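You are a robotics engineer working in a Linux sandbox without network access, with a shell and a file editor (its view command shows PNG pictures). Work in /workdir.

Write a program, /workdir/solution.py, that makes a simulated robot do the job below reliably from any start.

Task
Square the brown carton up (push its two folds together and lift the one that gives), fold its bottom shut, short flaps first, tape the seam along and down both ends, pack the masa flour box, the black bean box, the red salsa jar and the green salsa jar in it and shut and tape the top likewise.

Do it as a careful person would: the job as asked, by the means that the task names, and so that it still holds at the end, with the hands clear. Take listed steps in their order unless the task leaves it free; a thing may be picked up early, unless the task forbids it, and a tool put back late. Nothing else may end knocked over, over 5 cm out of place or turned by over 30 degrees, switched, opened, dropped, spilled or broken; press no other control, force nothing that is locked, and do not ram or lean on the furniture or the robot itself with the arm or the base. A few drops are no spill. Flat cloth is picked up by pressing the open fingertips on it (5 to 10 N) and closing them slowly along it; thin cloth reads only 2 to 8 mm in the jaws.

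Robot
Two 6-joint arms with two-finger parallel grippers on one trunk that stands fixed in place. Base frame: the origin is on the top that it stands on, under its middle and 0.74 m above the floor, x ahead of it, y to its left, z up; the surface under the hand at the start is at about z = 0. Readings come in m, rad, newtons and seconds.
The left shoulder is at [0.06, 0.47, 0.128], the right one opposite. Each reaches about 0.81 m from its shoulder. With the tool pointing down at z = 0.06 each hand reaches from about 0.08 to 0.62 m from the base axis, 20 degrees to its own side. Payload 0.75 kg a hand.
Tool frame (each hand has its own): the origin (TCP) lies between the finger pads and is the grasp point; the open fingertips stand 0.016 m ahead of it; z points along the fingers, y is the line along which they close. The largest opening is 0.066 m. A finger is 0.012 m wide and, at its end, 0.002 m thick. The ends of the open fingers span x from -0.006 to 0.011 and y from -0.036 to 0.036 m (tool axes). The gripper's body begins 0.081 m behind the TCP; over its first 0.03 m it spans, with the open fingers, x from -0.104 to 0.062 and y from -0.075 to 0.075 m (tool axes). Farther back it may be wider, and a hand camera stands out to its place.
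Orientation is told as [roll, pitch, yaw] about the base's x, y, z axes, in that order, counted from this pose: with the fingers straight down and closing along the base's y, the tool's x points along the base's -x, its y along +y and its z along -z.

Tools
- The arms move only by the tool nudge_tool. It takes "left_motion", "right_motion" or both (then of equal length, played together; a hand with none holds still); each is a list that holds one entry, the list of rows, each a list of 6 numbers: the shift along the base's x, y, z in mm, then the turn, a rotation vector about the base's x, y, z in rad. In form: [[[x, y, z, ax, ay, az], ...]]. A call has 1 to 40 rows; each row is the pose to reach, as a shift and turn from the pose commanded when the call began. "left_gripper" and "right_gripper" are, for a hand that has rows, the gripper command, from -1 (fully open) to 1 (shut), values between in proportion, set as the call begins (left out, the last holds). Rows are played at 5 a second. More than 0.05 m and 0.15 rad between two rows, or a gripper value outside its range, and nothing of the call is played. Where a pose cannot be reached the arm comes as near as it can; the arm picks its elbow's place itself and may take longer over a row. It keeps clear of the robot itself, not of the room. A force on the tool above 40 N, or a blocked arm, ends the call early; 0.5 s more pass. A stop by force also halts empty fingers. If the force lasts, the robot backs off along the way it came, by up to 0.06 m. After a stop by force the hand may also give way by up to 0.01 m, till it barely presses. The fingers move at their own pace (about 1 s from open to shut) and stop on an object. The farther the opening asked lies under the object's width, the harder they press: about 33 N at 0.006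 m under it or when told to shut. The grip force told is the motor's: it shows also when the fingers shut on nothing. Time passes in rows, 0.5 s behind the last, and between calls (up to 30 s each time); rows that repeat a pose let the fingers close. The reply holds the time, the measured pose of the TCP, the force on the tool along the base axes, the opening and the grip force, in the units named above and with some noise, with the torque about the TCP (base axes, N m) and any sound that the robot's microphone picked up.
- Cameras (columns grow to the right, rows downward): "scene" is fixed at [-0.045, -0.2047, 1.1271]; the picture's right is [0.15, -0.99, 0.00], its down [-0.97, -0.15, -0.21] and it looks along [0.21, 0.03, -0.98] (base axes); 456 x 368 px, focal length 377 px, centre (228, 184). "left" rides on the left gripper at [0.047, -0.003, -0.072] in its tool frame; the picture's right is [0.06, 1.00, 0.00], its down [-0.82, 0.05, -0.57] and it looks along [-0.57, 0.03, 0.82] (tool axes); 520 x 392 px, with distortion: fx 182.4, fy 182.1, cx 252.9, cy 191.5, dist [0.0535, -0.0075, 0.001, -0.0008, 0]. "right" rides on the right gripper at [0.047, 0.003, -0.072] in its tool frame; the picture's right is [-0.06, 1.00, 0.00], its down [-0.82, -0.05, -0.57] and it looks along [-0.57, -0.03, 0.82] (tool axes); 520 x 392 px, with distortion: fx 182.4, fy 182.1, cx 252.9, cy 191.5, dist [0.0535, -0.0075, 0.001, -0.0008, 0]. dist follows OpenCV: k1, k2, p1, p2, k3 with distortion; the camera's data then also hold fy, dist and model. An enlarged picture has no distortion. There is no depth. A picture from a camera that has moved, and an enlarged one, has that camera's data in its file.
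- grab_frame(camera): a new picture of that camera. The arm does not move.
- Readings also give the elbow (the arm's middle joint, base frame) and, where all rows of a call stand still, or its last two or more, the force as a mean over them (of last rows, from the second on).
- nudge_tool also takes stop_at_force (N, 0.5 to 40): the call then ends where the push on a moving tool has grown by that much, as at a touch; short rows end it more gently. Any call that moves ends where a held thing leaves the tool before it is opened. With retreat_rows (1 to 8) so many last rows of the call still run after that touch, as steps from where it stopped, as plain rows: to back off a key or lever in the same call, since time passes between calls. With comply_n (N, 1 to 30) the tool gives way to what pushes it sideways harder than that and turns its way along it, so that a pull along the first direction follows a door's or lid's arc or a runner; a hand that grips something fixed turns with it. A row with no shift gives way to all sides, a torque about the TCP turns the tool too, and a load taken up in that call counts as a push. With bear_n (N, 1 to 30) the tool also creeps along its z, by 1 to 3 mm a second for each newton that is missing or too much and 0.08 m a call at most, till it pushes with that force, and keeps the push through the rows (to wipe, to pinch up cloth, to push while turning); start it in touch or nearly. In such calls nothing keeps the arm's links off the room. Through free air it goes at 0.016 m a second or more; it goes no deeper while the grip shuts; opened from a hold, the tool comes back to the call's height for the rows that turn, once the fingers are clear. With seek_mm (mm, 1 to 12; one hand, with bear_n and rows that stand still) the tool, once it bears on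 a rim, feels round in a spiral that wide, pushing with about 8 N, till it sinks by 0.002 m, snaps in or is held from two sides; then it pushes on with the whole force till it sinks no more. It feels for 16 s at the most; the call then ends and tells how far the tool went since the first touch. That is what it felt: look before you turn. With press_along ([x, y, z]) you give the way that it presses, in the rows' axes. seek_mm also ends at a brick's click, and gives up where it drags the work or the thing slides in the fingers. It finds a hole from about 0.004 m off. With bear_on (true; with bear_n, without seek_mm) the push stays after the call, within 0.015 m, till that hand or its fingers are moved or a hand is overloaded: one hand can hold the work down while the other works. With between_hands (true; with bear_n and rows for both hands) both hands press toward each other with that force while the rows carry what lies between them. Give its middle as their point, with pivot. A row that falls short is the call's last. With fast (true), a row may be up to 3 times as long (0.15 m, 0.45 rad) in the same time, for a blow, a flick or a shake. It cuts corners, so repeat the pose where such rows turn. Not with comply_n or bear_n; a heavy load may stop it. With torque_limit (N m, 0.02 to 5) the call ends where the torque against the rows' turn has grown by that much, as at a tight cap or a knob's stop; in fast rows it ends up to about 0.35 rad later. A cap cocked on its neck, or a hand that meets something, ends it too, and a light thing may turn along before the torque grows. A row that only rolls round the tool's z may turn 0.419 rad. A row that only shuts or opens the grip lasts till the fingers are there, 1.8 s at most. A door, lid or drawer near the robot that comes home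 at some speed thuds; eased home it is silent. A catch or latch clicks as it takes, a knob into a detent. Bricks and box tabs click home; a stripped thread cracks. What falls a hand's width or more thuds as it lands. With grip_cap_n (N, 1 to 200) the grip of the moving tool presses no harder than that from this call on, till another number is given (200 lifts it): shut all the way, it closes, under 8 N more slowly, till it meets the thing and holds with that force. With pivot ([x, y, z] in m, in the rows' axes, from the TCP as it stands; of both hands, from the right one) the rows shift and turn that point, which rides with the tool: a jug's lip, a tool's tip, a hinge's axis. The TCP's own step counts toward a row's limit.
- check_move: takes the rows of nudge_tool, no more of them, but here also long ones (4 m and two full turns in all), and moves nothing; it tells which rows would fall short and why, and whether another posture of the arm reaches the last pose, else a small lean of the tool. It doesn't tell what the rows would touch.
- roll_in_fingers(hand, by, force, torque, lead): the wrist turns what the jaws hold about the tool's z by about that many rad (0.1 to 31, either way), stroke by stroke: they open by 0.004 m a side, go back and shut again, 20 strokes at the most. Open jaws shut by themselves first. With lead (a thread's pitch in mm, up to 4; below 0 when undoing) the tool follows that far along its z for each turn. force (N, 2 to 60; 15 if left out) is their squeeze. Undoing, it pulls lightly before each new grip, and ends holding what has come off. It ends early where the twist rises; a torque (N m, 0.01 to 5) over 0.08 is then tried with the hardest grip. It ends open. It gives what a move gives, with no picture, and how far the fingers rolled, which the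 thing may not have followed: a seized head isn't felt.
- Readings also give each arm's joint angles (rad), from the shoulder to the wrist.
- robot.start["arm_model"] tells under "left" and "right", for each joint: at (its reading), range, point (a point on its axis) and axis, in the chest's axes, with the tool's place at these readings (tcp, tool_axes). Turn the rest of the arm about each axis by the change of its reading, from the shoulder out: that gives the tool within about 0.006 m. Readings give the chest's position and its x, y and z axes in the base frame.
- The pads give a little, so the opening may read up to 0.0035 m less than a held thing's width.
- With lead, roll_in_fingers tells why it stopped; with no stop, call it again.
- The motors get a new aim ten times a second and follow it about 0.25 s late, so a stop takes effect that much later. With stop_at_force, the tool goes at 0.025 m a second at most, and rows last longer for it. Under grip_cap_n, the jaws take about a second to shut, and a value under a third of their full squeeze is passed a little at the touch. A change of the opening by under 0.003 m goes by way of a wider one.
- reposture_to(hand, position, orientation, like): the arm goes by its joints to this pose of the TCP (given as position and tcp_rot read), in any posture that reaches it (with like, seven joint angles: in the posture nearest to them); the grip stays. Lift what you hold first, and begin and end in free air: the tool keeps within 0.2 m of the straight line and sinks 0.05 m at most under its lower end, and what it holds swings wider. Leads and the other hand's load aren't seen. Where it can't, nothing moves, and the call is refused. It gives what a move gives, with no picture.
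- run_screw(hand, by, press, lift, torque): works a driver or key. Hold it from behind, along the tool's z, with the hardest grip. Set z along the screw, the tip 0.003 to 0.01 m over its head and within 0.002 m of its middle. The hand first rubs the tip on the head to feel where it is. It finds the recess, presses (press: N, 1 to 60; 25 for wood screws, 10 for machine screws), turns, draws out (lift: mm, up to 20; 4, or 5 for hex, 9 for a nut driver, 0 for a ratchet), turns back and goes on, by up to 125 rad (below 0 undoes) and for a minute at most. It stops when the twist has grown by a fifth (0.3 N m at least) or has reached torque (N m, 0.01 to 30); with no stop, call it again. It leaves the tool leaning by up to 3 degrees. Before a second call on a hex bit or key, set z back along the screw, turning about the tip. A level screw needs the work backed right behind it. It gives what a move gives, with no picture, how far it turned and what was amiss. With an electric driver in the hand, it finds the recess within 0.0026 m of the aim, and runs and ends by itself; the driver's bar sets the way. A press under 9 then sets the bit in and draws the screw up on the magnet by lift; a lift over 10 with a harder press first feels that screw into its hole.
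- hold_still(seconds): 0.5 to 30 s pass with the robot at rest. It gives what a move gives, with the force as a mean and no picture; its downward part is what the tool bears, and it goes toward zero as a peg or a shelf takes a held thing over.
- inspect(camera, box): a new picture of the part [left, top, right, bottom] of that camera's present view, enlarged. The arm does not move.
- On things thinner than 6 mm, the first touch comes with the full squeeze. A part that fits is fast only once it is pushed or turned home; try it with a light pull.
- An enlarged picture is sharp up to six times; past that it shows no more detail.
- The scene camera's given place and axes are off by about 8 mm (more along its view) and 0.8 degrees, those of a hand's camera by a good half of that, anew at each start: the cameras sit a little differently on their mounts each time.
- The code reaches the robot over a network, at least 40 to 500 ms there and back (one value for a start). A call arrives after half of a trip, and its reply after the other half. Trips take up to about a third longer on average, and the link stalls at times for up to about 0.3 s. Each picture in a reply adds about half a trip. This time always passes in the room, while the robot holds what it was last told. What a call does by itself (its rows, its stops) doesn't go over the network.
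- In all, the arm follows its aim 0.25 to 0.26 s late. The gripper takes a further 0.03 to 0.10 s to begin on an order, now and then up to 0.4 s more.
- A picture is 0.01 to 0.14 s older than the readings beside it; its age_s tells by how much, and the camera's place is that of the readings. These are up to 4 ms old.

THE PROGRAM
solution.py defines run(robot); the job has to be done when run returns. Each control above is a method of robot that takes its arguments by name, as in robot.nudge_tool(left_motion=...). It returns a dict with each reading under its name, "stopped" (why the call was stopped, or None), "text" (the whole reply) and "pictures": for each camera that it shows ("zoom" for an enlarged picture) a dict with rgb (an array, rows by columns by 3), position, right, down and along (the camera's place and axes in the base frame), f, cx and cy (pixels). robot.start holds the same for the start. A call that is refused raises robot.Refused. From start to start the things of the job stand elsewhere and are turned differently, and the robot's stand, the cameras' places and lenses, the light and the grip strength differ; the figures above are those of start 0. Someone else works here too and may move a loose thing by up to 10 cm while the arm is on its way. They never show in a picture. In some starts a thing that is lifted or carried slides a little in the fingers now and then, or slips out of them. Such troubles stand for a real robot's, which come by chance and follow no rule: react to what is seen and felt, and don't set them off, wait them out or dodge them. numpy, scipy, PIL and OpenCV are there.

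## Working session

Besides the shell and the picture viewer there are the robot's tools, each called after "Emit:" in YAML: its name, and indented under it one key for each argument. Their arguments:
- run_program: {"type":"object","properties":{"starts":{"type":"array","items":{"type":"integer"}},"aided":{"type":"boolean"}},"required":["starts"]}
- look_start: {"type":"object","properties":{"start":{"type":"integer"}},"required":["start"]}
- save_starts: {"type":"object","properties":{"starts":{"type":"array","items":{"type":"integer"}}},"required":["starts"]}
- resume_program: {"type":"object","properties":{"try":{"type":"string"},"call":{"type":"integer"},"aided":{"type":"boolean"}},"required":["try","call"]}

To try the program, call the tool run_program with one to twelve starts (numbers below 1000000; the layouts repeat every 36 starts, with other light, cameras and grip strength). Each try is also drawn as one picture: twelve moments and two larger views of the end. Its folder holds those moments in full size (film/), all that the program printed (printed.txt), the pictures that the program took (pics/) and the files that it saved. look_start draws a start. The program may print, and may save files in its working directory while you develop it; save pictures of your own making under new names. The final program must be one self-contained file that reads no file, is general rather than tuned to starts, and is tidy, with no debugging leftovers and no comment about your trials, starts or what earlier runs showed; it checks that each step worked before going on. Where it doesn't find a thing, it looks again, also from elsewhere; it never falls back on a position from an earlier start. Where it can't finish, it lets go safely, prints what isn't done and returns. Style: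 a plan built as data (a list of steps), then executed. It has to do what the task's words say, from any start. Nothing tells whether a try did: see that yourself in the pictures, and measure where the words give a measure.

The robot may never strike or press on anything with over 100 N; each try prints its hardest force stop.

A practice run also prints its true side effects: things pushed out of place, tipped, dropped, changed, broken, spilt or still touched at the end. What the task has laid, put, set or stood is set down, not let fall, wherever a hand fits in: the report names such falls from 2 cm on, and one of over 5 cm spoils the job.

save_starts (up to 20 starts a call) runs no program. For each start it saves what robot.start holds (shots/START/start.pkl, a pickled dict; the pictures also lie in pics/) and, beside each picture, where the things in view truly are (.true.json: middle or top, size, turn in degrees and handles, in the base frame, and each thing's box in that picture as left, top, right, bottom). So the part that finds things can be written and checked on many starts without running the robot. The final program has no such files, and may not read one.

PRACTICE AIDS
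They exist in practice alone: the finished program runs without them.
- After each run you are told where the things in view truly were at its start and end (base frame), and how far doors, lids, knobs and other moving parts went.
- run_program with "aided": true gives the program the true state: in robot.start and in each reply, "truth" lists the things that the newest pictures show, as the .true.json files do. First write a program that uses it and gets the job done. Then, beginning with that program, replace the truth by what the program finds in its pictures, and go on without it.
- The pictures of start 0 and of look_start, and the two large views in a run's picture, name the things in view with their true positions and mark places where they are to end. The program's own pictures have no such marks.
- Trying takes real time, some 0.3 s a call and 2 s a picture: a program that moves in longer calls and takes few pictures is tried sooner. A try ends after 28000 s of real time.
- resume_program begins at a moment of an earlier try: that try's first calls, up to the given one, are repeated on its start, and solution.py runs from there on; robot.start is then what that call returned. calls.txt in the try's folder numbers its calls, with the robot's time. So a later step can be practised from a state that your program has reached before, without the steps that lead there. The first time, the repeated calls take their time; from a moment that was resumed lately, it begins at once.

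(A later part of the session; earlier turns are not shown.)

View /workdir/tmp/m.png

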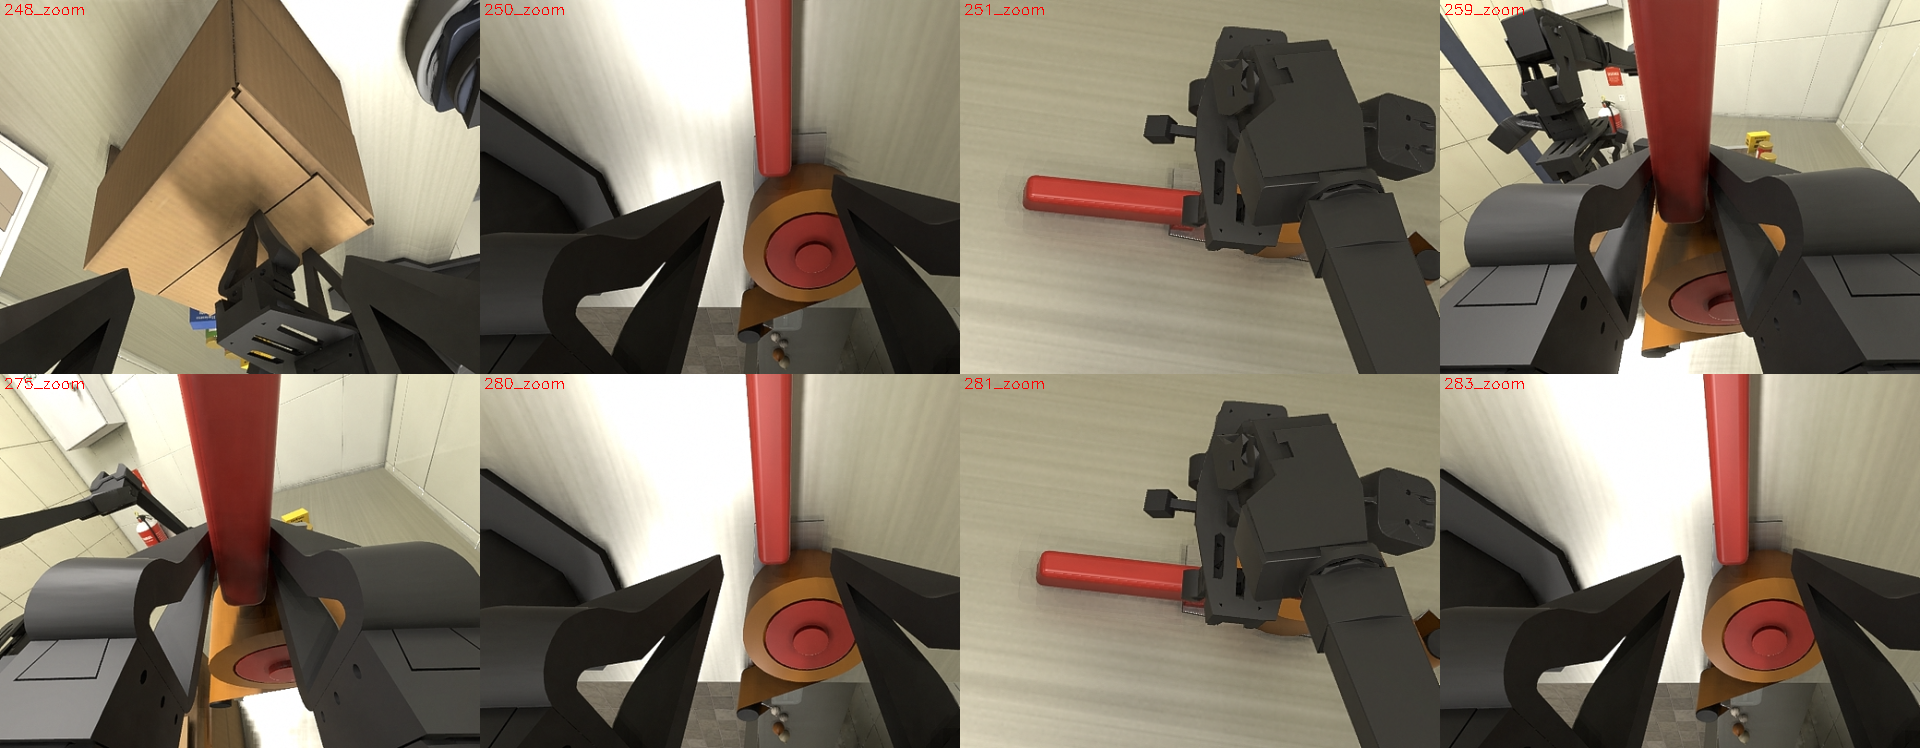

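```bash
cd /workdir && cat dev/parts.txt && wc -l dev/*.py && cat dev/kin.py dev/cam.py
```

```text
kin.py cam.py see.py space.py rig.py calib.py things.py steps.py steps2.py plan.py
  182 dev/calib.py
   33 dev/cam.py
  170 dev/dbg.py
   21 dev/e13.py
    4 dev/go.py
  183 dev/kin.py
   72 dev/plan.py
  269 dev/rig.py
  108 dev/see.py
   76 dev/space.py
  317 dev/steps.py
  255 dev/steps2.py
  272 dev/things.py
  102 dev/xh.py
 2064 total
"""Makes up a flat carton, tapes its bottom, packs four goods in it, and shuts and tapes its top.

Lengths are in metres and poses are 4 x 4 matrices in the base frame. PLAN, at the end, lists the steps.
"""
import cv2
import numpy as np
from scipy.ndimage import map_coordinates
from scipy.optimize import least_squares, minimize
from scipy.spatial.transform import Rotation as Rot


class Trouble(Exception):
    """A step did not work."""


# ---- Geometry ----

DOWN = np.diag([-1.0, 1.0, -1.0])
X, Y, Z = np.eye(3)
SIDES = ('left', 'right')
rad = np.radians


def vec(*a):
    return np.array(a, float)


def unit(v):
    v = np.asarray(v, float)
    return v / np.linalg.norm(v)


def rot(axis, angle):
    return Rot.from_rotvec(np.asarray(axis, float) * angle).as_matrix()


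def rz(a):
    c, s = np.cos(a), np.sin(a)
    return np.array([[c, -s, 0], [s, c, 0], [0, 0, 1.0]])


def ry(a):
    c, s = np.cos(a), np.sin(a)
    return np.array([[c, 0, s], [0, 1.0, 0], [-s, 0, c]])


def rotvec(R):
    return Rot.from_matrix(R).as_rotvec()


def pose(p, R=None):
    T = np.eye(4)
    T[:3, 3] = p
    if R is not None:
        T[:3, :3] = R
    return T


def inv(T):
    return pose(-T[:3, :3].T @ T[:3, 3], T[:3, :3].T)


def at(T, p):
    return np.asarray(p, float) @ T[:3, :3].T + T[:3, 3]


def shift(T, by):
    return pose(T[:3, 3] + by, T[:3, :3])


def heading(angle):
    return vec(np.cos(angle), np.sin(angle), 0)


def bearing(d):
    return np.arctan2(d[1], d[0])


def flat(x, z=0.0):
    """The pose of a thing that stands at (x, y, turn)."""
    return pose((x[0], x[1], z), rz(x[2]))


def ground(T):
    return vec(T[0, 3], T[1, 3], bearing(T[:, 0]))


def twist(x):
    return pose(x[:3], Rot.from_rotvec(x[3:6]).as_matrix())


def corners(middle, half):
    return np.asarray(middle) + np.array([[i, j, k] for i in (-1, 1) for j in (-1, 1) for k in (-1, 1)]) * half


def block(low, high):
    return corners(np.add(low, high) / 2, np.subtract(high, low) / 2)


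def disc(x, y, radius, low, high):
    return np.array([radius * heading(a) + (x, y, z) for a in np.arange(16) * np.pi / 8 for z in (low, high)])


def aim(z, back):
    """Tool axes with the fingers along z and the hand camera on the side of `back`."""
    z = unit(z)
    x = unit(np.asarray(back, float) - z * np.dot(back, z))
    return np.column_stack([x, np.cross(z, x), z])


def blend(A, B, t):
    R = Rot.from_rotvec(rotvec(B[:3, :3] @ A[:3, :3].T) * t).as_matrix() @ A[:3, :3]
    return pose(A[:3, 3] + (B[:3, 3] - A[:3, 3]) * t, R)


def apart(A, B):
    return np.linalg.norm(A[:3, 3] - B[:3, 3]), np.linalg.norm(rotvec(A[:3, :3] @ B[:3, :3].T))


# ---- The arms' joints ----

SHOULDER = {'left': vec(0.06, 0.47, 0.128), 'right': vec(0.06, -0.47, 0.128)}
SIGN = {'left': vec(-1, 1, 1, -1, 1, -1), 'right': vec(1, 1, 1, 1, 1, 1)}
UPPER, FORE, HAND = vec(0.0596, 0, 0.3), 0.3, 0.1998
LOW = vec(-3.054, -1.815, 0.3, -3.054, -1.832, -3.054)
HIGH = vec(3.054, 1.221, 3.106, 3.054, 2.199, 3.054)


def chain(side, q):
    """Tool pose, joint points and joint axes; q is counted as for the right arm."""
    R0 = rz(q[0])
    R1 = R0 @ ry(q[1])
    R2 = R1 @ ry(q[2])
    R3 = R2 @ rz(q[3])
    R4 = R3 @ ry(q[4])
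    s = SHOULDER[side]
    e = s + R1 @ UPPER
    w = e + R2[:, 2] * FORE
    T = pose(w + R4[:, 2] * HAND, R4 @ rz(q[5]))
    return T, np.array([s, s, e, w, w, w]), np.array([Z, R0[:, 1], R0[:, 1], R2[:, 2], R3[:, 1], R4[:, 2]])


def fk(side, q):
    return chain(side, q)[0]


def wrap(a):
    return (a + np.pi) % (2 * np.pi) - np.pi


def ik(side, T, near=None):
    """Joint angles for a tool pose, in the posture nearest to `near`; None if out of reach."""
    w = T[:3, 3] - T[:3, 2] * HAND - SHOULDER[side]
    upper, lead = np.linalg.norm(UPPER), np.arctan2(UPPER[0], UPPER[2])
    r, d = np.hypot(w[0], w[1]), np.linalg.norm(w)
    c = (d * d - upper ** 2 - FORE ** 2) / (2 * upper * FORE)
    if abs(c) > 1:
        return None
    bend = np.arccos(c)
    q0 = bearing(w)
    q1 = np.arctan2(r, w[2]) - np.arctan2(FORE * np.sin(bend), upper + FORE * c) - lead
    q2 = bend + lead
    M = (rz(q0) @ ry(q1 + q2)).T @ T[:3, :3]
    q3, q4, q5 = np.arctan2(M[1, 2], M[0, 2]), np.arccos(np.clip(M[2, 2], -1, 1)), np.arctan2(M[2, 1], -M[2, 0])
    both = [vec(q0, q1, q2, q3, q4, q5), vec(q0, q1, q2, wrap(q3 + np.pi), -q4, wrap(q5 + np.pi))]
    if near is None:
        return min(both, key=lambda q: abs(q[3]))
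    for q in both:
        q[[3, 5]] = near[[3, 5]] + wrap(q[[3, 5]] - near[[3, 5]])
    return min(both, key=lambda q: np.abs(q - near).sum())


def postures(side, T):
    """All joint angles within the limits for a tool pose."""
    q = ik(side, T)
    if q is None:
        return []
    flipped = vec(*q[:3], wrap(q[3] + np.pi), -q[4], wrap(q[5] + np.pi))
    return [p for p in (q, flipped) if margin(p) > 0]


def margin(q):
    return -1.0 if q is None else min((q - LOW).min(), (HIGH - q).min())


# ---- Pictures ----

class Camera:
    """A picture with its lens and its place (columns of T: right, down, along)."""

    def __init__(self, pic, T=None):
        self.rgb = pic.get('rgb')
        self.K = np.array([[pic['f'], 0, pic['cx']], [0, pic.get('fy', pic['f']), pic['cy']], [0, 0, 1]])
        self.dist = np.array(pic.get('dist', np.zeros(5)), float)
        R = Rot.from_matrix(np.column_stack([pic['right'], pic['down'], pic['along']])).as_matrix()
        self.told = pose(pic['position'], R)
        self.T = self.told if T is None else T

    def project(self, points, T=None):
        p = at(inv(self.T if T is None else T), points)
        x, y = np.moveaxis(p[..., :2] / np.maximum(p[..., 2:], 1e-3), -1, 0)
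        k1, k2, p1, p2, _ = self.dist
        r = np.minimum(x * x + y * y, 4.0)
        s = 1 + k1 * r + k2 * r * r
        u = x * s + 2 * p1 * x * y + p2 * (r + 2 * x * x)
        v = y * s + p1 * (r + 2 * y * y) + 2 * p2 * x * y
        return np.stack([self.K[0, 0] * u + self.K[0, 2], self.K[1, 1] * v + self.K[1, 2]], -1) - 0.5

    def local_rays(self, px):
        px = np.asarray(px, float) + 0.5
        n = cv2.undistortPointsIter(px.reshape(-1, 1, 2), self.K, self.dist, None, None, (3, 30, 1e-6)).reshape(px.shape)
        d = np.concatenate([n, np.ones(px.shape[:-1] + (1,))], -1)
        return d / np.linalg.norm(d, axis=-1, keepdims=True)

    def rays(self, px):
        return self.local_rays(px) @ self.T[:3, :3].T
```

```bash
cd /workdir && cat dev/see.py
```

```text
def ramp(x, middle, width):
    return np.clip((x - middle) / width + 0.5, 0, 1)


# Colours, told by the logarithms of red over green (u) and of green over blue (v), counted from the table's.
COLOURS = {
    'card': lambda u, v: ramp(u + 0.5 * v, 0.145, 0.09) * ramp(u - 0.4 * v, 0.02, 0.04) * ramp(v - 0.4 * u, -0.02, 0.05),
    'yellow': lambda u, v: ramp(v, 0.36, 0.2) * ramp(0.5 * v - u, 0, 0.05) * ramp(u, -0.1, 0.06),
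    'gold': lambda u, v: ramp(v, 0.22, 0.12) * ramp(0.5 * v - u, 0, 0.05) * ramp(u, -0.07, 0.06),
    'blue': lambda u, v: ramp(-u - v, 0.48, 0.2),
    'red': lambda u, v: ramp(u - v, 0.2, 0.15) * ramp(u, 0.3, 0.1),
    'red or orange': lambda u, v: ramp(u, 0.29, 0.08),
}


def tint(rgb):
    return -np.diff(np.log(rgb + np.float32(3)), axis=-1)


def table_tint(camera):
    """The table's colour, as this camera renders it."""
    grid = np.stack(np.meshgrid(np.arange(0, 0.6, 0.01), np.arange(-0.5, 0.7, 0.01), [0]), -1).reshape(-1, 3)
    px = camera.project(grid).round().astype(int)
    px = px[((px >= 0) & (px < camera.rgb.shape[1::-1])).all(1)]
    rgb = camera.rgb[px[:, 1], px[:, 0]]
    return np.median(tint(rgb[(rgb.min(1) > 70) & (rgb.max(1) < 235)]), 0)


class View(Camera):
    """A picture with its colours set against the table's."""

    def __init__(self, pic, table):
        super().__init__(pic)
        rgb = cv2.GaussianBlur(self.rgb.astype(np.float32), (0, 0), 0.8)
        self.light, self.glare = rgb.max(2), ramp(rgb[..., 1], 244, 16)
        plain = tint(rgb[(rgb.min(2) > 50) & (self.light < 235)][::7])
        for reach in (0.06, 0.04):
            near = plain[np.linalg.norm(plain - table, axis=1) < reach]
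            table = np.median(near, 0) if len(near) > 1500 else table
        self.tint = (tint(rgb) - table + self.glare[..., None] * vec(0.06, 0.12)).astype(np.float32)

    def evidence(self, colour):
        """1 where the colour is, -1 where the table shows, and little where something else may hide either."""
        share = COLOURS[colour](*self.tint.transpose(2, 0, 1)) * ramp(self.light, 22, 12)
        off = np.linalg.norm(self.tint, axis=2)
        table = np.maximum(ramp(-off, -0.2, 0.1) * ramp(self.light, 115, 40), ramp(-off, -0.09, 0.04) * ramp(self.light, 50, 20))
        return share - (1 - share) * (0.12 + 0.88 * table * (1 - 0.7 * self.glare))

    def outline(self, pieces):
        """1 inside the picture of some convex pieces, each given by its corners."""
        mask = np.zeros(self.rgb.shape[:2], np.float32)
        ahead = ((pieces - self.T[:3, 3]) @ self.T[:3, 2]).min(1) > 0.01
        for px in (self.project(pieces[ahead]).clip(-4000, 4000) * 16).round().astype(np.int32):
            cv2.fillConvexPoly(mask, cv2.convexHull(px), 1.0, cv2.LINE_8, 4)
        return mask


class Sight:
    """The evidence for one colour in several views, to which shapes are fitted. A shape turns numbers into convex pieces."""

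    def __init__(self, views, colour, lookalikes=()):
        self.views, self.maps = views, [view.evidence(colour) for view in views]
        for view, m in zip(views, self.maps):
            for pieces in lookalikes:
                m[(cv2.dilate(view.outline(pieces), np.ones((7, 7))) > 0) & (m > -0.12)] = -0.05

    def score(self, pieces):
        return sum(float(m.ravel() @ view.outline(pieces).ravel()) for view, m in zip(self.views, self.maps))

    def fit(self, shape, start, steps, doubt=0.0):
        """The numbers for which the shape covers the colour best; `doubt` is the cost of straying from the start."""
        start, steps = np.array(start, float), np.array(steps, float)
        x, edge = np.zeros(len(start)), np.sqrt(max(self.score(shape(start)), 400))
        for size in (1.0, -0.5, 0.2):
            simplex = x + size * np.eye(len(x) + 1, len(x), -1)
            x = minimize(lambda x: edge * np.sum(doubt * x * x) - self.score(shape(start + x * steps)), x, method='Nelder-Mead',
                         options=dict(initial_simplex=simplex, xatol=0.04, fatol=1e9, maxfev=50 * len(x), adaptive=True)).x
        return start + x * steps

    def search(self, shape, height, size, turns):
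        """The likeliest places (x, y, turn) on the table for a shape whose top has this height and about this width."""
        grid = np.stack(np.meshgrid(np.arange(-0.06, 0.62, 0.005), np.arange(-0.62, 0.82, 0.005), [height]), -1)[:, :, 0]
        total = 0
        for view, m in zip(self.views, self.maps):
            px = view.project(grid).astype(np.float32)
            total = total + cv2.remap(m, px[..., 0], px[..., 1], cv2.INTER_NEAREST) * ((grid - view.T[:3, 3]) @ view.T[:3, 2] > 0.02)
        total = cv2.GaussianBlur(total.astype(np.float32), (0, 0), size / 0.02)
        found = []
        for _ in range(4):
            p = grid[np.unravel_index(total.argmax(), total.shape)]
            total[np.linalg.norm(grid - p, axis=2) < 0.7 * size] = -9
            starts = sorted((vec(p[0], p[1], turn) for turn in turns), key=lambda x: -self.score(shape(x)))
            found += [self.fit(shape, x, (size / 5, size / 5, 0.2)) for x in starts[:2] if self.score(shape(x)) > 0]
        return sorted(found, key=lambda x: -self.score(shape(x)))

    def match(self, pieces):
        """From 0 to 1, how well a shape agrees with the views: no table inside it, and none of its colour round it."""
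        good = bad = area = 0
        for view, m in zip(self.views, self.maps):
            inside = view.outline(pieces)
            width = int(0.12 * np.sqrt(inside.sum())) * 2 + 5
            rim = cv2.dilate(inside, np.ones((width, width))) - cv2.dilate(inside, np.ones((3, 3)))
            good += (m.clip(0) * inside).sum()
            bad += ((-m - 0.12).clip(0) * inside).sum() + (m.clip(0) * rim).sum()
            area = max(area, inside.sum())
        return max(0.0, 1 - bad / (good + 1)) * min(1.0, good / (0.4 * area + 50))
```

```bash
cd /workdir && cat dev/space.py dev/rig.py
```

```text
# ---- Keeping clear ----

# Balls that cover the hand (tool axes: x, y, z, radius), and boxes round the fixtures (middle; half sizes and rounding).
HULL = np.array([(3, 34, 11, 8), (3, -34, 11, 8), (3, 0, 11, 8), (0, 39, -12, 17), (0, -39, -12, 17), (-2, 40, -45, 28),
                 (-2, -40, -45, 28), (0, 56, -85, 27), (0, -56, -85, 27), (0, 0, -85, 27), (45, 0, -81, 22),
                 (-88, 0, -117, 32), (-50, 0, -115, 22), (-9, 0, -125, 35), (0, 0, -165, 36), (0, 0, -200, 42)]) / 1000
FIXTURES = {'table': (pose((0, 0, -0.5)), vec(2, 2, 0.5, 0)), 'wall': (pose((1.18, 0, 0)), vec(0.5, 2, 2, 0)),
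            'pole': (pose((0, 0, 0.6)), vec(0, 0, 0.6, 0.018)), 'pole foot': (pose((0, 0, 0)), vec(0, 0, 0.02, 0.047)),
            'left base': (pose((0.03, 0.47, 0)), vec(0.03, 0, 0.05, 0.08)),
            'right base': (pose((0.03, -0.47, 0)), vec(0.03, 0, 0.05, 0.08))}


def balls(side, q, load=None):
    """Balls that cover the forearm, the hand and what it holds."""
    T, points, _ = chain(side, q)
    hull = HULL if load is None else np.vstack([HULL, load])
    forearm = np.linspace(points[2], points[3], 6)[:-1]
    return np.vstack([at(T, hull[:, :3]), forearm]), np.r_[hull[:, 3], [0.042] * 5]


class Space:
    """The room round one arm: boxes, and the other arm as it stands."""

    def __init__(self, side, boxes, other, load=None):
        self.side, self.other, self.load, self.names = side, other, load, list(boxes)
        self.frames = np.array([inv(T) for T, _ in boxes.values()])
        self.sizes = np.array([size for _, size in boxes.values()])

    def gaps(self, q):
        """The arm's distance from each box and, last, from the other arm."""
        p, r = balls(self.side, q, self.load)
        d = abs(p @ self.frames[:, :3, :3].transpose(0, 2, 1) + self.frames[:, None, :3, 3]) - self.sizes[:, None, :3]
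        boxes = np.linalg.norm(d.clip(0), axis=2) + d.max(2).clip(None, 0) - r
        arms = np.linalg.norm(p[:, None] - self.other[0], axis=2) - r[:, None] - self.other[1]
        return np.r_[boxes.min(1) - self.sizes[:, 3], arms.min()]

    def route(self, start, goal, room=0.02):
        """Corners of a free way through joint space; near its ends it may be as tight as they are."""
        ends = [(q, self.gaps(q) - 0.002) for q in (start, goal)]

        def free(a, b):
            n = int(np.abs(b - a).max() / 0.04) + 2
            for t in (np.arange(n) * 0.618 + 0.5) % 1:
                q = a + (b - a) * t
                need = np.min([g + 0.03 * np.abs(q - e).max() for e, g in ends], 0).clip(None, room)
                if (self.gaps(q) < need).any():
                    return False
            return True

        if free(start, goal):
            return [goal]
        chance = np.random.default_rng(0)
        trees, best = [[[start]], [[goal]]], None
        for i in range(600):
            spread = 0.15 + i / 600
            q = start + (goal - start) * chance.uniform(size=6) + chance.normal(size=6) * spread - vec(0, 0.2, 0.1, 0, 0, 0)
            if margin(q) < 0.1:
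                continue
            ways = []
            for tree in trees:
                near = sorted(tree, key=lambda way: length(way + [q]) + length([way[-1], q]))[:2]
                way = next((way + [q] for way in near if free(way[-1], q)), None)
                if way:
                    tree.append(way)
                    ways.append(way)
            if len(ways) == 2:
                best = min(filter(None, (best, ways[0] + ways[1][-2::-1])), key=length)
            if best and i > 40:
                return best[1:]
        raise Trouble('the %s arm finds no free way' % self.side)


def length(way):
    return np.linalg.norm(np.diff(way, axis=0) * vec(1.5, 1.5, 1.5, 1, 1, 0.6), axis=1).sum()


# ---- Moving ----

OPEN = 0.066
# For each joint: how far it sags under the arm's weight, how far it sticks (bare, and for its sag), and its N m per rad.
GIVE = vec(0, 0.0312, 0.0276, 0.108, 0.084, 0)
FRICTION = vec(0.0048, 0.0026, 0.0079, 0.0021, 0.0017, 0.0044)
LOAD_FRICTION = vec(0, 0.52, 0.06, 0.18, 0.38, 0)
STIFFNESS = vec(70, 265, 227, 77, 99, 45)


def path_of(start, targets, speed=0.15, spin=0.6):
    """Poses at five a second on straight lines through the targets."""
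    out = []
    for end in targets:
        d, a = apart(start, end)
        n = max(1, int(np.ceil(5 * max(d / speed, a / spin))))
        out += [blend(start, end, (i + 1) / n) for i in range(n)]
        start = end
    return out


class Arm:
    """What is known of one arm. Joint angles and poses are the true ones, after calibration."""

    def __init__(self, side, reading):
        self.side = side
        self.offset = np.zeros(6)
        self.lens = np.eye(4)
        self.lean = np.zeros(6)
        self.trim = np.zeros(6)
        self.load = None
        self.burden = np.zeros(4)
        self.take(reading)
        self.resync()

    def take(self, reading):
        self.raw = np.delete(reading[self.side + '_joint angles'], 2) * SIGN[self.side]
        turn = Rot.from_euler('xyz', reading[self.side + '_tcp_rot']).as_matrix() @ DOWN
        self.told = pose(reading[self.side + '_position'], turn)
        self.gap = reading[self.side + '_finger_gap']
        self.squeeze = reading[self.side + '_grasp_force']
        self.force = np.array(reading[self.side + '_wrist_force'])

    def sag(self, q):
        """How far the soft joints hang beyond their command; the burden is a place on the tool and a share of the hand's weight."""
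        T, points, axes = chain(self.side, q)
        levers = (0.37 * vec(0, 1, 0, 0, 0, 0)[:, None] * (points[2] - points) + 0.21 * vec(0, 1, 1, 0, 0, 0)[:, None] * (points[3] - points)
                  + at(T, vec(-0.015, 0, -0.125)) - points + self.burden[3] * (at(T, self.burden[:3]) - points))
        return -np.cross(axes, levers)[:, 2] * GIVE

    def resync(self):
        """After a stop the command is the pose that the arm stands in."""
        self.cmd, self.goal, self.anchored = self.told, self.q, False
        self.lean, self.trim = np.zeros(6), np.zeros(6)

    @property
    def q(self):
        return self.raw + self.offset

    @property
    def T(self):
        return fk(self.side, self.q) @ inv(fk(self.side, self.raw)) @ self.told

    @property
    def aimed(self):
        return fk(self.side, self.goal)

    def solve(self, poses, near=None):
        """Joint angles along a path of poses."""
        out, q = [], self.goal if near is None else near
        for T in poses:
            q = ik(self.side, T, q)
            if margin(None if q is None else q - self.offset) < 0.01:
                raise Trouble('the %s arm cannot reach %s' % (self.side, np.round(T[:3, 3], 3)))
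            out.append(q)
        return out

    def pressing(self, T, force, point=(0, 0, 0.017)):
        """The pose to aim at so that the tool, held up at T, pushes with this force at one of its points."""
        q = ik(self.side, T, self.goal)
        if q is None:
            return T
        _, points, axes = chain(self.side, q)
        return fk(self.side, q + np.cross(axes, at(T, point) - points) @ force / STIFFNESS)

    def swing(self, corners):
        """Joint angles along straight lines in joint space."""
        out = []
        for start, end in zip([self.goal] + corners, corners):
            P = [fk(self.side, q) for q in np.linspace(start, end, 11)]
            d, a = np.max([apart(A, B) for A, B in zip(P, P[1:])], 0) * 10
            n = int(max(d / 0.042, a / 0.135, np.abs(end - start).max() / 0.17)) + 1
            out += list(np.linspace(start, end, n + 1)[1:])
        return out

    def commands(self, joints):
        """Poses to command so that the joints, soft and sticky, pass through these angles."""
        out = []
        for q in joints:
            sag = self.sag(q)
            friction = FRICTION + LOAD_FRICTION * abs(sag)
            self.lean = np.clip(self.lean + 5 * (q - self.goal) / friction, -1, 1)
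            self.goal = q
            out.append(fk(self.side, q - self.offset - sag + self.lean * friction + self.trim))
        return out


class Rig:
    """The robot's controls, in true poses."""

    def __init__(self, robot):
        self.robot = robot
        self.arms = {s: Arm(s, robot.start) for s in SIDES}
        self.left, self.right = self.arms['left'], self.arms['right']
        self.lenses = {name: Camera(robot.start['pictures'][name]) for name in ('scene', *SIDES)}
        self.scene = self.lenses['scene']
        self.tints = {name: table_tint(lens) for name, lens in self.lenses.items()}
        self.mounts = {s: inv(self.arms[s].told) @ self.lenses[s].told for s in SIDES}
        self.heard = ''
        self.boxes = dict(FIXTURES)

    def call(self, name, **args):
        try:
            reply = getattr(self.robot, name)(**args)
        except self.robot.Refused as refusal:
            for arm in self.arms.values():
                arm.resync()
            raise Trouble('%s was refused (%s)' % (name, refusal))
        if 'left_position' in reply:
            for arm in self.arms.values():
                arm.take(reply)
        return reply

    def play(self, joints, gaps=None):
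        """Runs the arms together through lists of joint angles."""
        n = max(len(j) for j in joints.values())
        cmds = {a: a.commands(list(j) + [j[-1]] * (n - len(j))) for a, j in joints.items()}
        rows, last = {a: [] for a in cmds}, {a: a.cmd for a in cmds}
        for i in range(n):
            steps = [apart(last[a], c[i]) for a, c in cmds.items()]
            k = int(max(max(d / 0.049, t / 0.147) for d, t in steps)) + 1
            for a, c in cmds.items():
                rows[a] += [blend(last[a], c[i], (j + 1) / k) for j in range(k)]
                last[a] = c[i]
        self.heard = ''
        for i in range(0, len(rows[a]), 40):
            args = {}
            for a, poses in rows.items():
                args[a.side + '_motion'] = [[
                    np.r_[(T[:3, 3] - a.cmd[:3, 3]) * 1000, rotvec(T[:3, :3] @ a.cmd[:3, :3].T)].round(5).tolist()
                    for T in poses[i:i + 40]]]
                a.cmd = poses[i:i + 40][-1]
                if gaps and a in gaps:
                    args[a.side + '_gripper'] = float(1 - 2 * np.clip(gaps[a] / OPEN, 0, 1))
            reply = self.call('nudge_tool', **args)
            self.heard += reply['text']
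            if reply['stopped'] or 'out of reach' in reply['text']:
                for a in rows:
                    a.resync()
                raise Trouble('a move ended early (%s)' % (reply['stopped'] or 'out of reach'))

    def move(self, arm, *targets, speed=0.15, spin=0.6):
        self.play({arm: arm.solve(path_of(arm.aimed, targets, speed, spin))})

    def move_both(self, *pairs, speed=0.15, spin=0.6):
        """The left and the right hand through pairs of targets, arriving at each pair together."""
        paths, last = {self.left: [], self.right: []}, (self.left.aimed, self.right.aimed)
        for pair in pairs:
            n = max(len(path_of(A, [B], speed, spin)) for A, B in zip(last, pair))
            for path, A, B in zip(paths.values(), last, pair):
                path += [blend(A, B, (i + 1) / n) for i in range(n)]
            last = pair
        self.play({a: a.solve(p) for a, p in paths.items()})

    def other(self, arm):
        return self.left if arm is self.right else self.right

    def space(self, arm, without=()):
        other = self.other(arm)
        boxes = {name: box for name, box in self.boxes.items() if name not in without}
        return Space(arm.side, boxes, balls(other.side, other.goal, other.load), arm.load)

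    def posture(self, arm, poses):
        """The joint angles nearest to the present ones from which the tool can pass through these poses."""
        path = [poses[0]] + path_of(poses[0], poses[1:])
        for q in sorted(postures(arm.side, poses[0]), key=lambda q: length([arm.goal, q])):
            try:
                joints = arm.solve(path, q)
            except Trouble:
                continue
            if len(joints) < 2 or np.abs(np.diff(joints, axis=0)).max() < 0.6:
                return q
        raise Trouble('the %s arm cannot reach %s' % (arm.side, np.round(poses[-1][:3, 3], 3)))

    def travel(self, arm, goal, *onward, gap=None):
        """Goes round what is in the way, to joint angles or to a pose from which the onward poses are reached."""
        q = goal if goal.ndim == 1 else self.posture(arm, [goal, *onward])
        gaps = None if gap is None else {arm: gap}
        if gap is None and arm.anchored and np.abs(arm.goal - q).max() < 0.001:
            return
        for last in (False, False, True):
            try:
                if not arm.anchored or apart(arm.T, arm.aimed)[0] > 0.007:
                    self.anchor(arm, arm.q)
                corners, start, arm.trim = [], arm.goal, np.zeros(6)
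                for end in self.space(arm).route(arm.goal, q):
                    if start[4] * end[4] < 0:
                        before, after = np.clip((start[4] - np.sign(start[4]) * vec(0.25, -0.25)) / (start[4] - end[4]), 0, 1)
                        self.play({arm: arm.swing(corners + [start + (end - start) * before])}, gaps)
                        self.anchor(arm, start + (end - start) * after)
                        corners = []
                    corners.append(end)
                    start = end
                self.play({arm: arm.swing(corners) + [q]}, gaps)
                if np.abs(arm.q - q).max() > 0.2:
                    arm.resync()
                    raise Trouble('the %s arm ended in another posture' % arm.side)
                return
            except Trouble:
                if last or (arm.load is not None and arm.gap < 0.01):
                    raise

    def travel_both(self, pairs, gaps=(OPEN, OPEN)):
        """Each hand in turn to the first of these pairs of poses."""
        for i, arm in ((1, self.right), (0, self.left)):
            self.travel(arm, *[pair[i] for pair in pairs], gap=gaps[i])

    def anchor(self, arm, q):
        """Commands joint angles outright; this also takes the wrist through its stretched posture."""
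        arm.trim = np.zeros(6)
        T = arm.commands([q])[0]
        self.call('reposture_to', hand=arm.side, position=T[:3, 3].tolist(),
                  orientation=Rot.from_matrix(T[:3, :3] @ DOWN).as_euler('xyz').tolist(),
                  like=np.insert((q - arm.offset) * SIGN[arm.side], 2, 0).tolist())
        arm.cmd, arm.anchored = T, True

    def settle(self, *arms, within=0.0015, tries=2):
        """Takes out what the joints have fallen short by, in free air."""
        for _ in range(tries):
            off = [a for a in arms if apart(a.T, a.aimed)[0] > within]
            if not off:
                return
            for a in off:
                error = a.goal - a.q
                a.lean = np.where(abs(error) > 0.002, np.sign(error), a.lean)
                a.trim += np.clip(error, -0.01, 0.01) * 0.8
            self.play({a: [a.goal] for a in off})

    def grip(self, arm, gap):
        self.play({arm: [arm.goal] * 4}, {arm: gap})

    def place_of(self, name):
        if name == 'scene':
            return self.scene.T
        return self.arms[name].T @ self.mounts[name] @ self.arms[name].lens

    def look(self, name, around):
        """A picture from a camera, enlarged to the given points."""
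        lens, place = self.lenses[name], self.place_of(name)
        size = vec(*lens.rgb.shape[1::-1])
        px = np.clip(lens.project(np.reshape(around, (-1, 3)), place), 0, size)
        half = size / 2 * np.clip((np.ptp(px, axis=0) / size).max(), 1 / 6, 1)
        middle = np.clip((px.min(0) + px.max(0)) / 2, half, size - half)
        box = np.r_[middle - half, middle + half].round().astype(int).tolist()
        view = View(self.call('inspect', camera=name, box=box)['pictures']['zoom'], self.tints[name])
        view.T = self.place_of(name)
        return view
```

```bash
cd /workdir && cat dev/calib.py
```

```text
# ---- Calibration on the leaflet ----

def sheet_map(camera, sheet, size, scale):
    """For each cell of a grid on the plane `sheet`, the pixel that shows it."""
    u, v = np.meshgrid(np.arange(size[0]), np.arange(size[1]))
    grid = np.stack([(u - size[0] / 2) / scale, (v - size[1] / 2) / scale, u * 0], -1)
    return camera.project(at(sheet, grid)).astype(np.float32)


def flatten_on(camera, px):
    return cv2.cvtColor(cv2.remap(camera.rgb, px[..., 0], px[..., 1], cv2.INTER_CUBIC), cv2.COLOR_RGB2GRAY)


def match_sheets(a, b):
    """The homography between two flattened views, with the matches that bear it out."""
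    sift = cv2.SIFT_create(contrastThreshold=0.02)
    (ka, da), (kb, db) = (sift.detectAndCompute(cv2.normalize(g, None, 0, 255, cv2.NORM_MINMAX), None) for g in (a, b))
    if min(len(ka), len(kb)) < 10:
        return None
    pairs = [m for m, n in cv2.BFMatcher().knnMatch(da, db, k=2) if m.distance < 0.82 * n.distance]
    if len(pairs) < 10:
        return None
    pa, pb = np.float32([ka[m.queryIdx].pt for m in pairs]), np.float32([kb[m.trainIdx].pt for m in pairs])
    H, good = cv2.findHomography(pa, pb, cv2.RANSAC, 3)
    if H is None or good.sum() < 10 or not 0.3 < np.linalg.det(H[:2, :2]) < 3:
        return None
    return H, pa[good[:, 0] > 0], pb[good[:, 0] > 0]


def sample(field, points):
    points = np.asarray(points, np.float32)
    return np.stack([map_coordinates(field[..., k], points.T[::-1], order=1) for k in range(field.shape[-1])], -1)


def triangulate(cameras, pixels):
    A, b = 0, 0
    for camera, px in zip(cameras, pixels):
        d = camera.rays(px)
        across = np.eye(3) - d[..., :, None] * d[..., None, :]
        A, b = A + across, b + across @ camera.T[:3, 3]
    return np.linalg.solve(A, b[..., None])[..., 0]


def sheet_pose(middle, normal):
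    right = unit(np.cross(Z, normal))
    return pose(middle, np.column_stack([right, np.cross(-normal, right), -normal]))


def locate_sheet(scene, views, guess):
    """The leaflet's plane, from what the scene camera and the hand views see of it."""
    maps = [sheet_map(c, guess, (900, 640), 1000) for c in [scene] + views]
    flats = [flatten_on(c, m) for c, m in zip([scene] + views, maps)]
    middles, normals = [], []
    for view, px, flat in zip(views, maps[1:], flats[1:]):
        found = match_sheets(flats[0], flat)
        if found and len(found[1]) >= 15:
            P = triangulate((scene, view), (sample(maps[0], found[1]), sample(px, found[2])))
            normal = np.linalg.svd(P - P.mean(0), full_matrices=False)[2][2]
            normals.append(normal * np.sign(normal[2]))
            middles.append(P)
    if not middles:
        return None
    return sheet_pose(np.percentile(np.vstack(middles), [3, 97], axis=0).mean(0), unit(np.median(normals, 0)))


def follow(model, image, marks, half, reach, least):
    """Which of the model's marks are found in the image within some reach, and where, to a fraction of a pixel."""
    ids, places, wide = [], [], half + reach
    image = np.pad(image, wide)
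    for j, (u, v) in enumerate(marks):
        s = cv2.matchTemplate(image[v:v + 2 * wide + 1, u:u + 2 * wide + 1],
                              model[v - half:v + half + 1, u - half:u + half + 1], cv2.TM_CCOEFF_NORMED)
        b, a = np.unravel_index(s.argmax(), s.shape)
        if s.max() > least and 0 < min(a, b) and max(a, b) < 2 * reach:
            da, db = ((p[0] - p[2]) / 2 / (p[0] - 2 * p[1] + p[2] - 1e-9) for p in (s[b, a - 1:a + 2], s[b - 1:b + 2, a]))
            ids.append(j)
            places.append((u + a - reach + da, v + b - reach + db))
    return ids, np.float32(places)


def track_sheet(scene, views, sheet):
    """Marks of the leaflet: their scene pixels and, for each view, which of them it shows and where."""
    def smooth(camera, px):
        return cv2.GaussianBlur(flatten_on(camera, px).astype(np.float32), (0, 0), 1.8)

    size = (700, 540)
    base = sheet_map(scene, sheet, size, 1300)
    model = smooth(scene, base)
    marks = cv2.goodFeaturesToTrack(model[50:-50, 50:-50], 170, 0.03, 17)[:, 0].astype(int) + 50
    seen = []
    for view in views:
        px = sheet_map(view, sheet, size, 1300)
        for half, reach, least in ((26, 80, 0.7), (20, 14, 0.8), (16, 5, 0.87)):
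            ids, places = follow(model, smooth(view, px), marks, half, reach, least)
            H, good = cv2.findHomography(np.float32(marks[ids]), places, cv2.RANSAC, 2 + reach / 20) if len(ids) >= 15 else (None, None)
            if H is None or good.sum() < 15:
                seen.append(None)
                break
            good = good[:, 0] > 0
            found = np.array(ids)[good], sample(px, places[good])
            px = cv2.warpPerspective(px, H, size, flags=cv2.INTER_LINEAR | cv2.WARP_INVERSE_MAP, borderValue=(-9, -9))
        else:
            seen.append(found)
    return base[marks[:, 1], marks[:, 0]], seen


def adjust(rig, scene, shots, sheet):
    """Fits the joints' zero errors and the cameras' mounts to the views of the leaflet."""
    marks, seen = track_sheet(scene, [view for _, _, view in shots], sheet)
    rays = scene.local_rays(marks)
    used = [(arm, fk(arm.side, raw), raw, view) + s for (arm, raw, view), s in zip(shots, seen) if s]
    spread = np.r_[[0.008] * 3, [0.01] * 3, 1, 1, 1, np.tile(np.r_[[0.03] * 6, [0.003] * 3, [0.005] * 3], 2)]
    first = {'left': 9, 'right': 21}

    def places(x):
        S, L = scene.T @ twist(x[:6]), sheet @ twist(vec(0, 0, x[6], x[7], x[8], 0))
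        d = rays @ S[:3, :3].T
        return S[:3, 3] + d * ((L[:3, 3] - S[:3, 3]) @ L[:3, 2] / (d @ L[:3, 2]))[:, None]

    def misfit(x):
        P, out = places(x), []
        for arm, told, raw, view, ids, px in used:
            k, mount = first[arm.side], rig.mounts[arm.side]
            T = fk(arm.side, raw + x[k:k + 6]) @ mount @ twist(x[k + 6:k + 12]) @ inv(told @ mount) @ view.told
            out.append(((view.project(P[ids], T) - px) * 182 / view.K[0, 0] * 4 / np.sqrt(len(ids))).ravel())
        return np.concatenate(out + [x / spread * 0.08])

    if min(sum(u[0] is arm for u in used) for arm in rig.arms.values()) < 4:
        raise Trouble('the leaflet was not seen well enough to calibrate on')
    fit = least_squares(misfit, np.zeros(33), loss='soft_l1', f_scale=0.2, x_scale=spread.clip(0, 0.03), max_nfev=25)
    if np.median(abs(fit.fun)) > 0.2:
        raise Trouble('the views of the leaflet do not agree')
    rig.scene.T = rig.scene.T @ twist(fit.x[:6])
    for side, k in first.items():
        arm = rig.arms[side]
        arm.offset, arm.lens = fit.x[k:k + 6], twist(fit.x[k + 6:k + 12])
        arm.goal = arm.goal + arm.offset
    times = np.bincount(np.concatenate([u[4] for u in used]), minlength=len(marks))
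    return places(fit.x)[times >= 3]


# Where the hand stands, how it is rolled about its line of sight, and how far that line lies off the camera's axis.
VIEWS = {
    'right': [((0.24, -0.30, 0.30), 0.0, -0.35), ((0.24, -0.42, 0.17), 0.5, 0.40), ((0.30, -0.20, 0.24), -0.4, 0.40),
              ((0.32, -0.09, 0.16), 0.5, 0.35), ((0.20, -0.10, 0.17), -0.5, -0.30), ((0.19, -0.22, 0.15), 0.1, 0.30),
              ((0.20, -0.38, 0.26), -0.3, -0.25)],
    'left': [((0.30, 0.18, 0.24), 0.0, -0.30), ((0.28, 0.02, 0.17), 0.4, -0.30), ((0.17, 0.12, 0.16), -0.4, -0.35),
             ((0.34, 0.26, 0.18), 0.5, -0.35), ((0.33, 0.10, 0.16), 0.0, 0.35), ((0.26, -0.06, 0.19), -0.5, 0.30),
             ((0.25, 0.01, 0.27), 0.5, 0.35)]}


def sighting(sight, roll, off):
    """Tool axes for which a line of sight lies this far above the middle of the hand camera's picture."""
    return aim(sight, rot(unit(sight), roll) @ -Z) @ ry(0.607 - off)


def calibrate(job):
    """Learns the true poses of the hands and the cameras by looking at the leaflet from many postures."""
    sheet, shots = sheet_pose(vec(0.54, -0.28, 0.13), unit(vec(-2, 0, 1))), []
    job.boxes['leaflet'] = (pose((0.68, -0.28, 0.04), ry(0.55)), vec(0.23, 0.31, 0.3, 0))
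    job.boxes['unseen things'] = (pose((0.3, -0.15, 0)), vec(0.4, 0.45, 0.078, 0))
    job.rest()
    scene = job.look('scene', at(sheet, corners(0, vec(0.32, 0.22, 0.04))))
    for arm in (job.right, job.left):
        for i, (point, roll, off) in enumerate(VIEWS[arm.side]):
            q = ik(arm.side, pose(point, sighting(sheet[:3, 3] - point - 0.06 * Z, roll, off)))
            if margin(q) > 0.08:
                job.travel(arm, q)
                shots.append((arm, arm.raw, job.look(arm.side, at(sheet, corners(0, vec(0.27, 0.19, 0))))))
            if arm is job.right and i in (2, 6):
                found = locate_sheet(scene, [view for _, _, view in shots], sheet)
                sheet = sheet if found is None else found
        job.rest()
    marks = adjust(job, job.look('scene', at(sheet, corners(0, vec(0.24, 0.18, 0)))), shots, sheet)
    normal = np.linalg.svd(marks - marks.mean(0))[2][2]
    sheet = sheet_pose(marks.mean(0), normal * np.sign(normal[2]))
    across = at(inv(sheet), marks)[:, 0]
    sheet = sheet @ pose(((across.min() + across.max()) / 2, (0.133 - sheet[2, 3]) / sheet[2, 1], 0.03))
    job.boxes['leaflet'] = (sheet, vec(0.215, 0.16, 0.03, 0))
    job.pieces['leaflet'] = np.array([at(sheet, corners((x, y, -0.03), vec(0.07, 0.08, 0))) for x in (-0.14, 0, 0.14) for y in (-0.08, 0.08)])
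```

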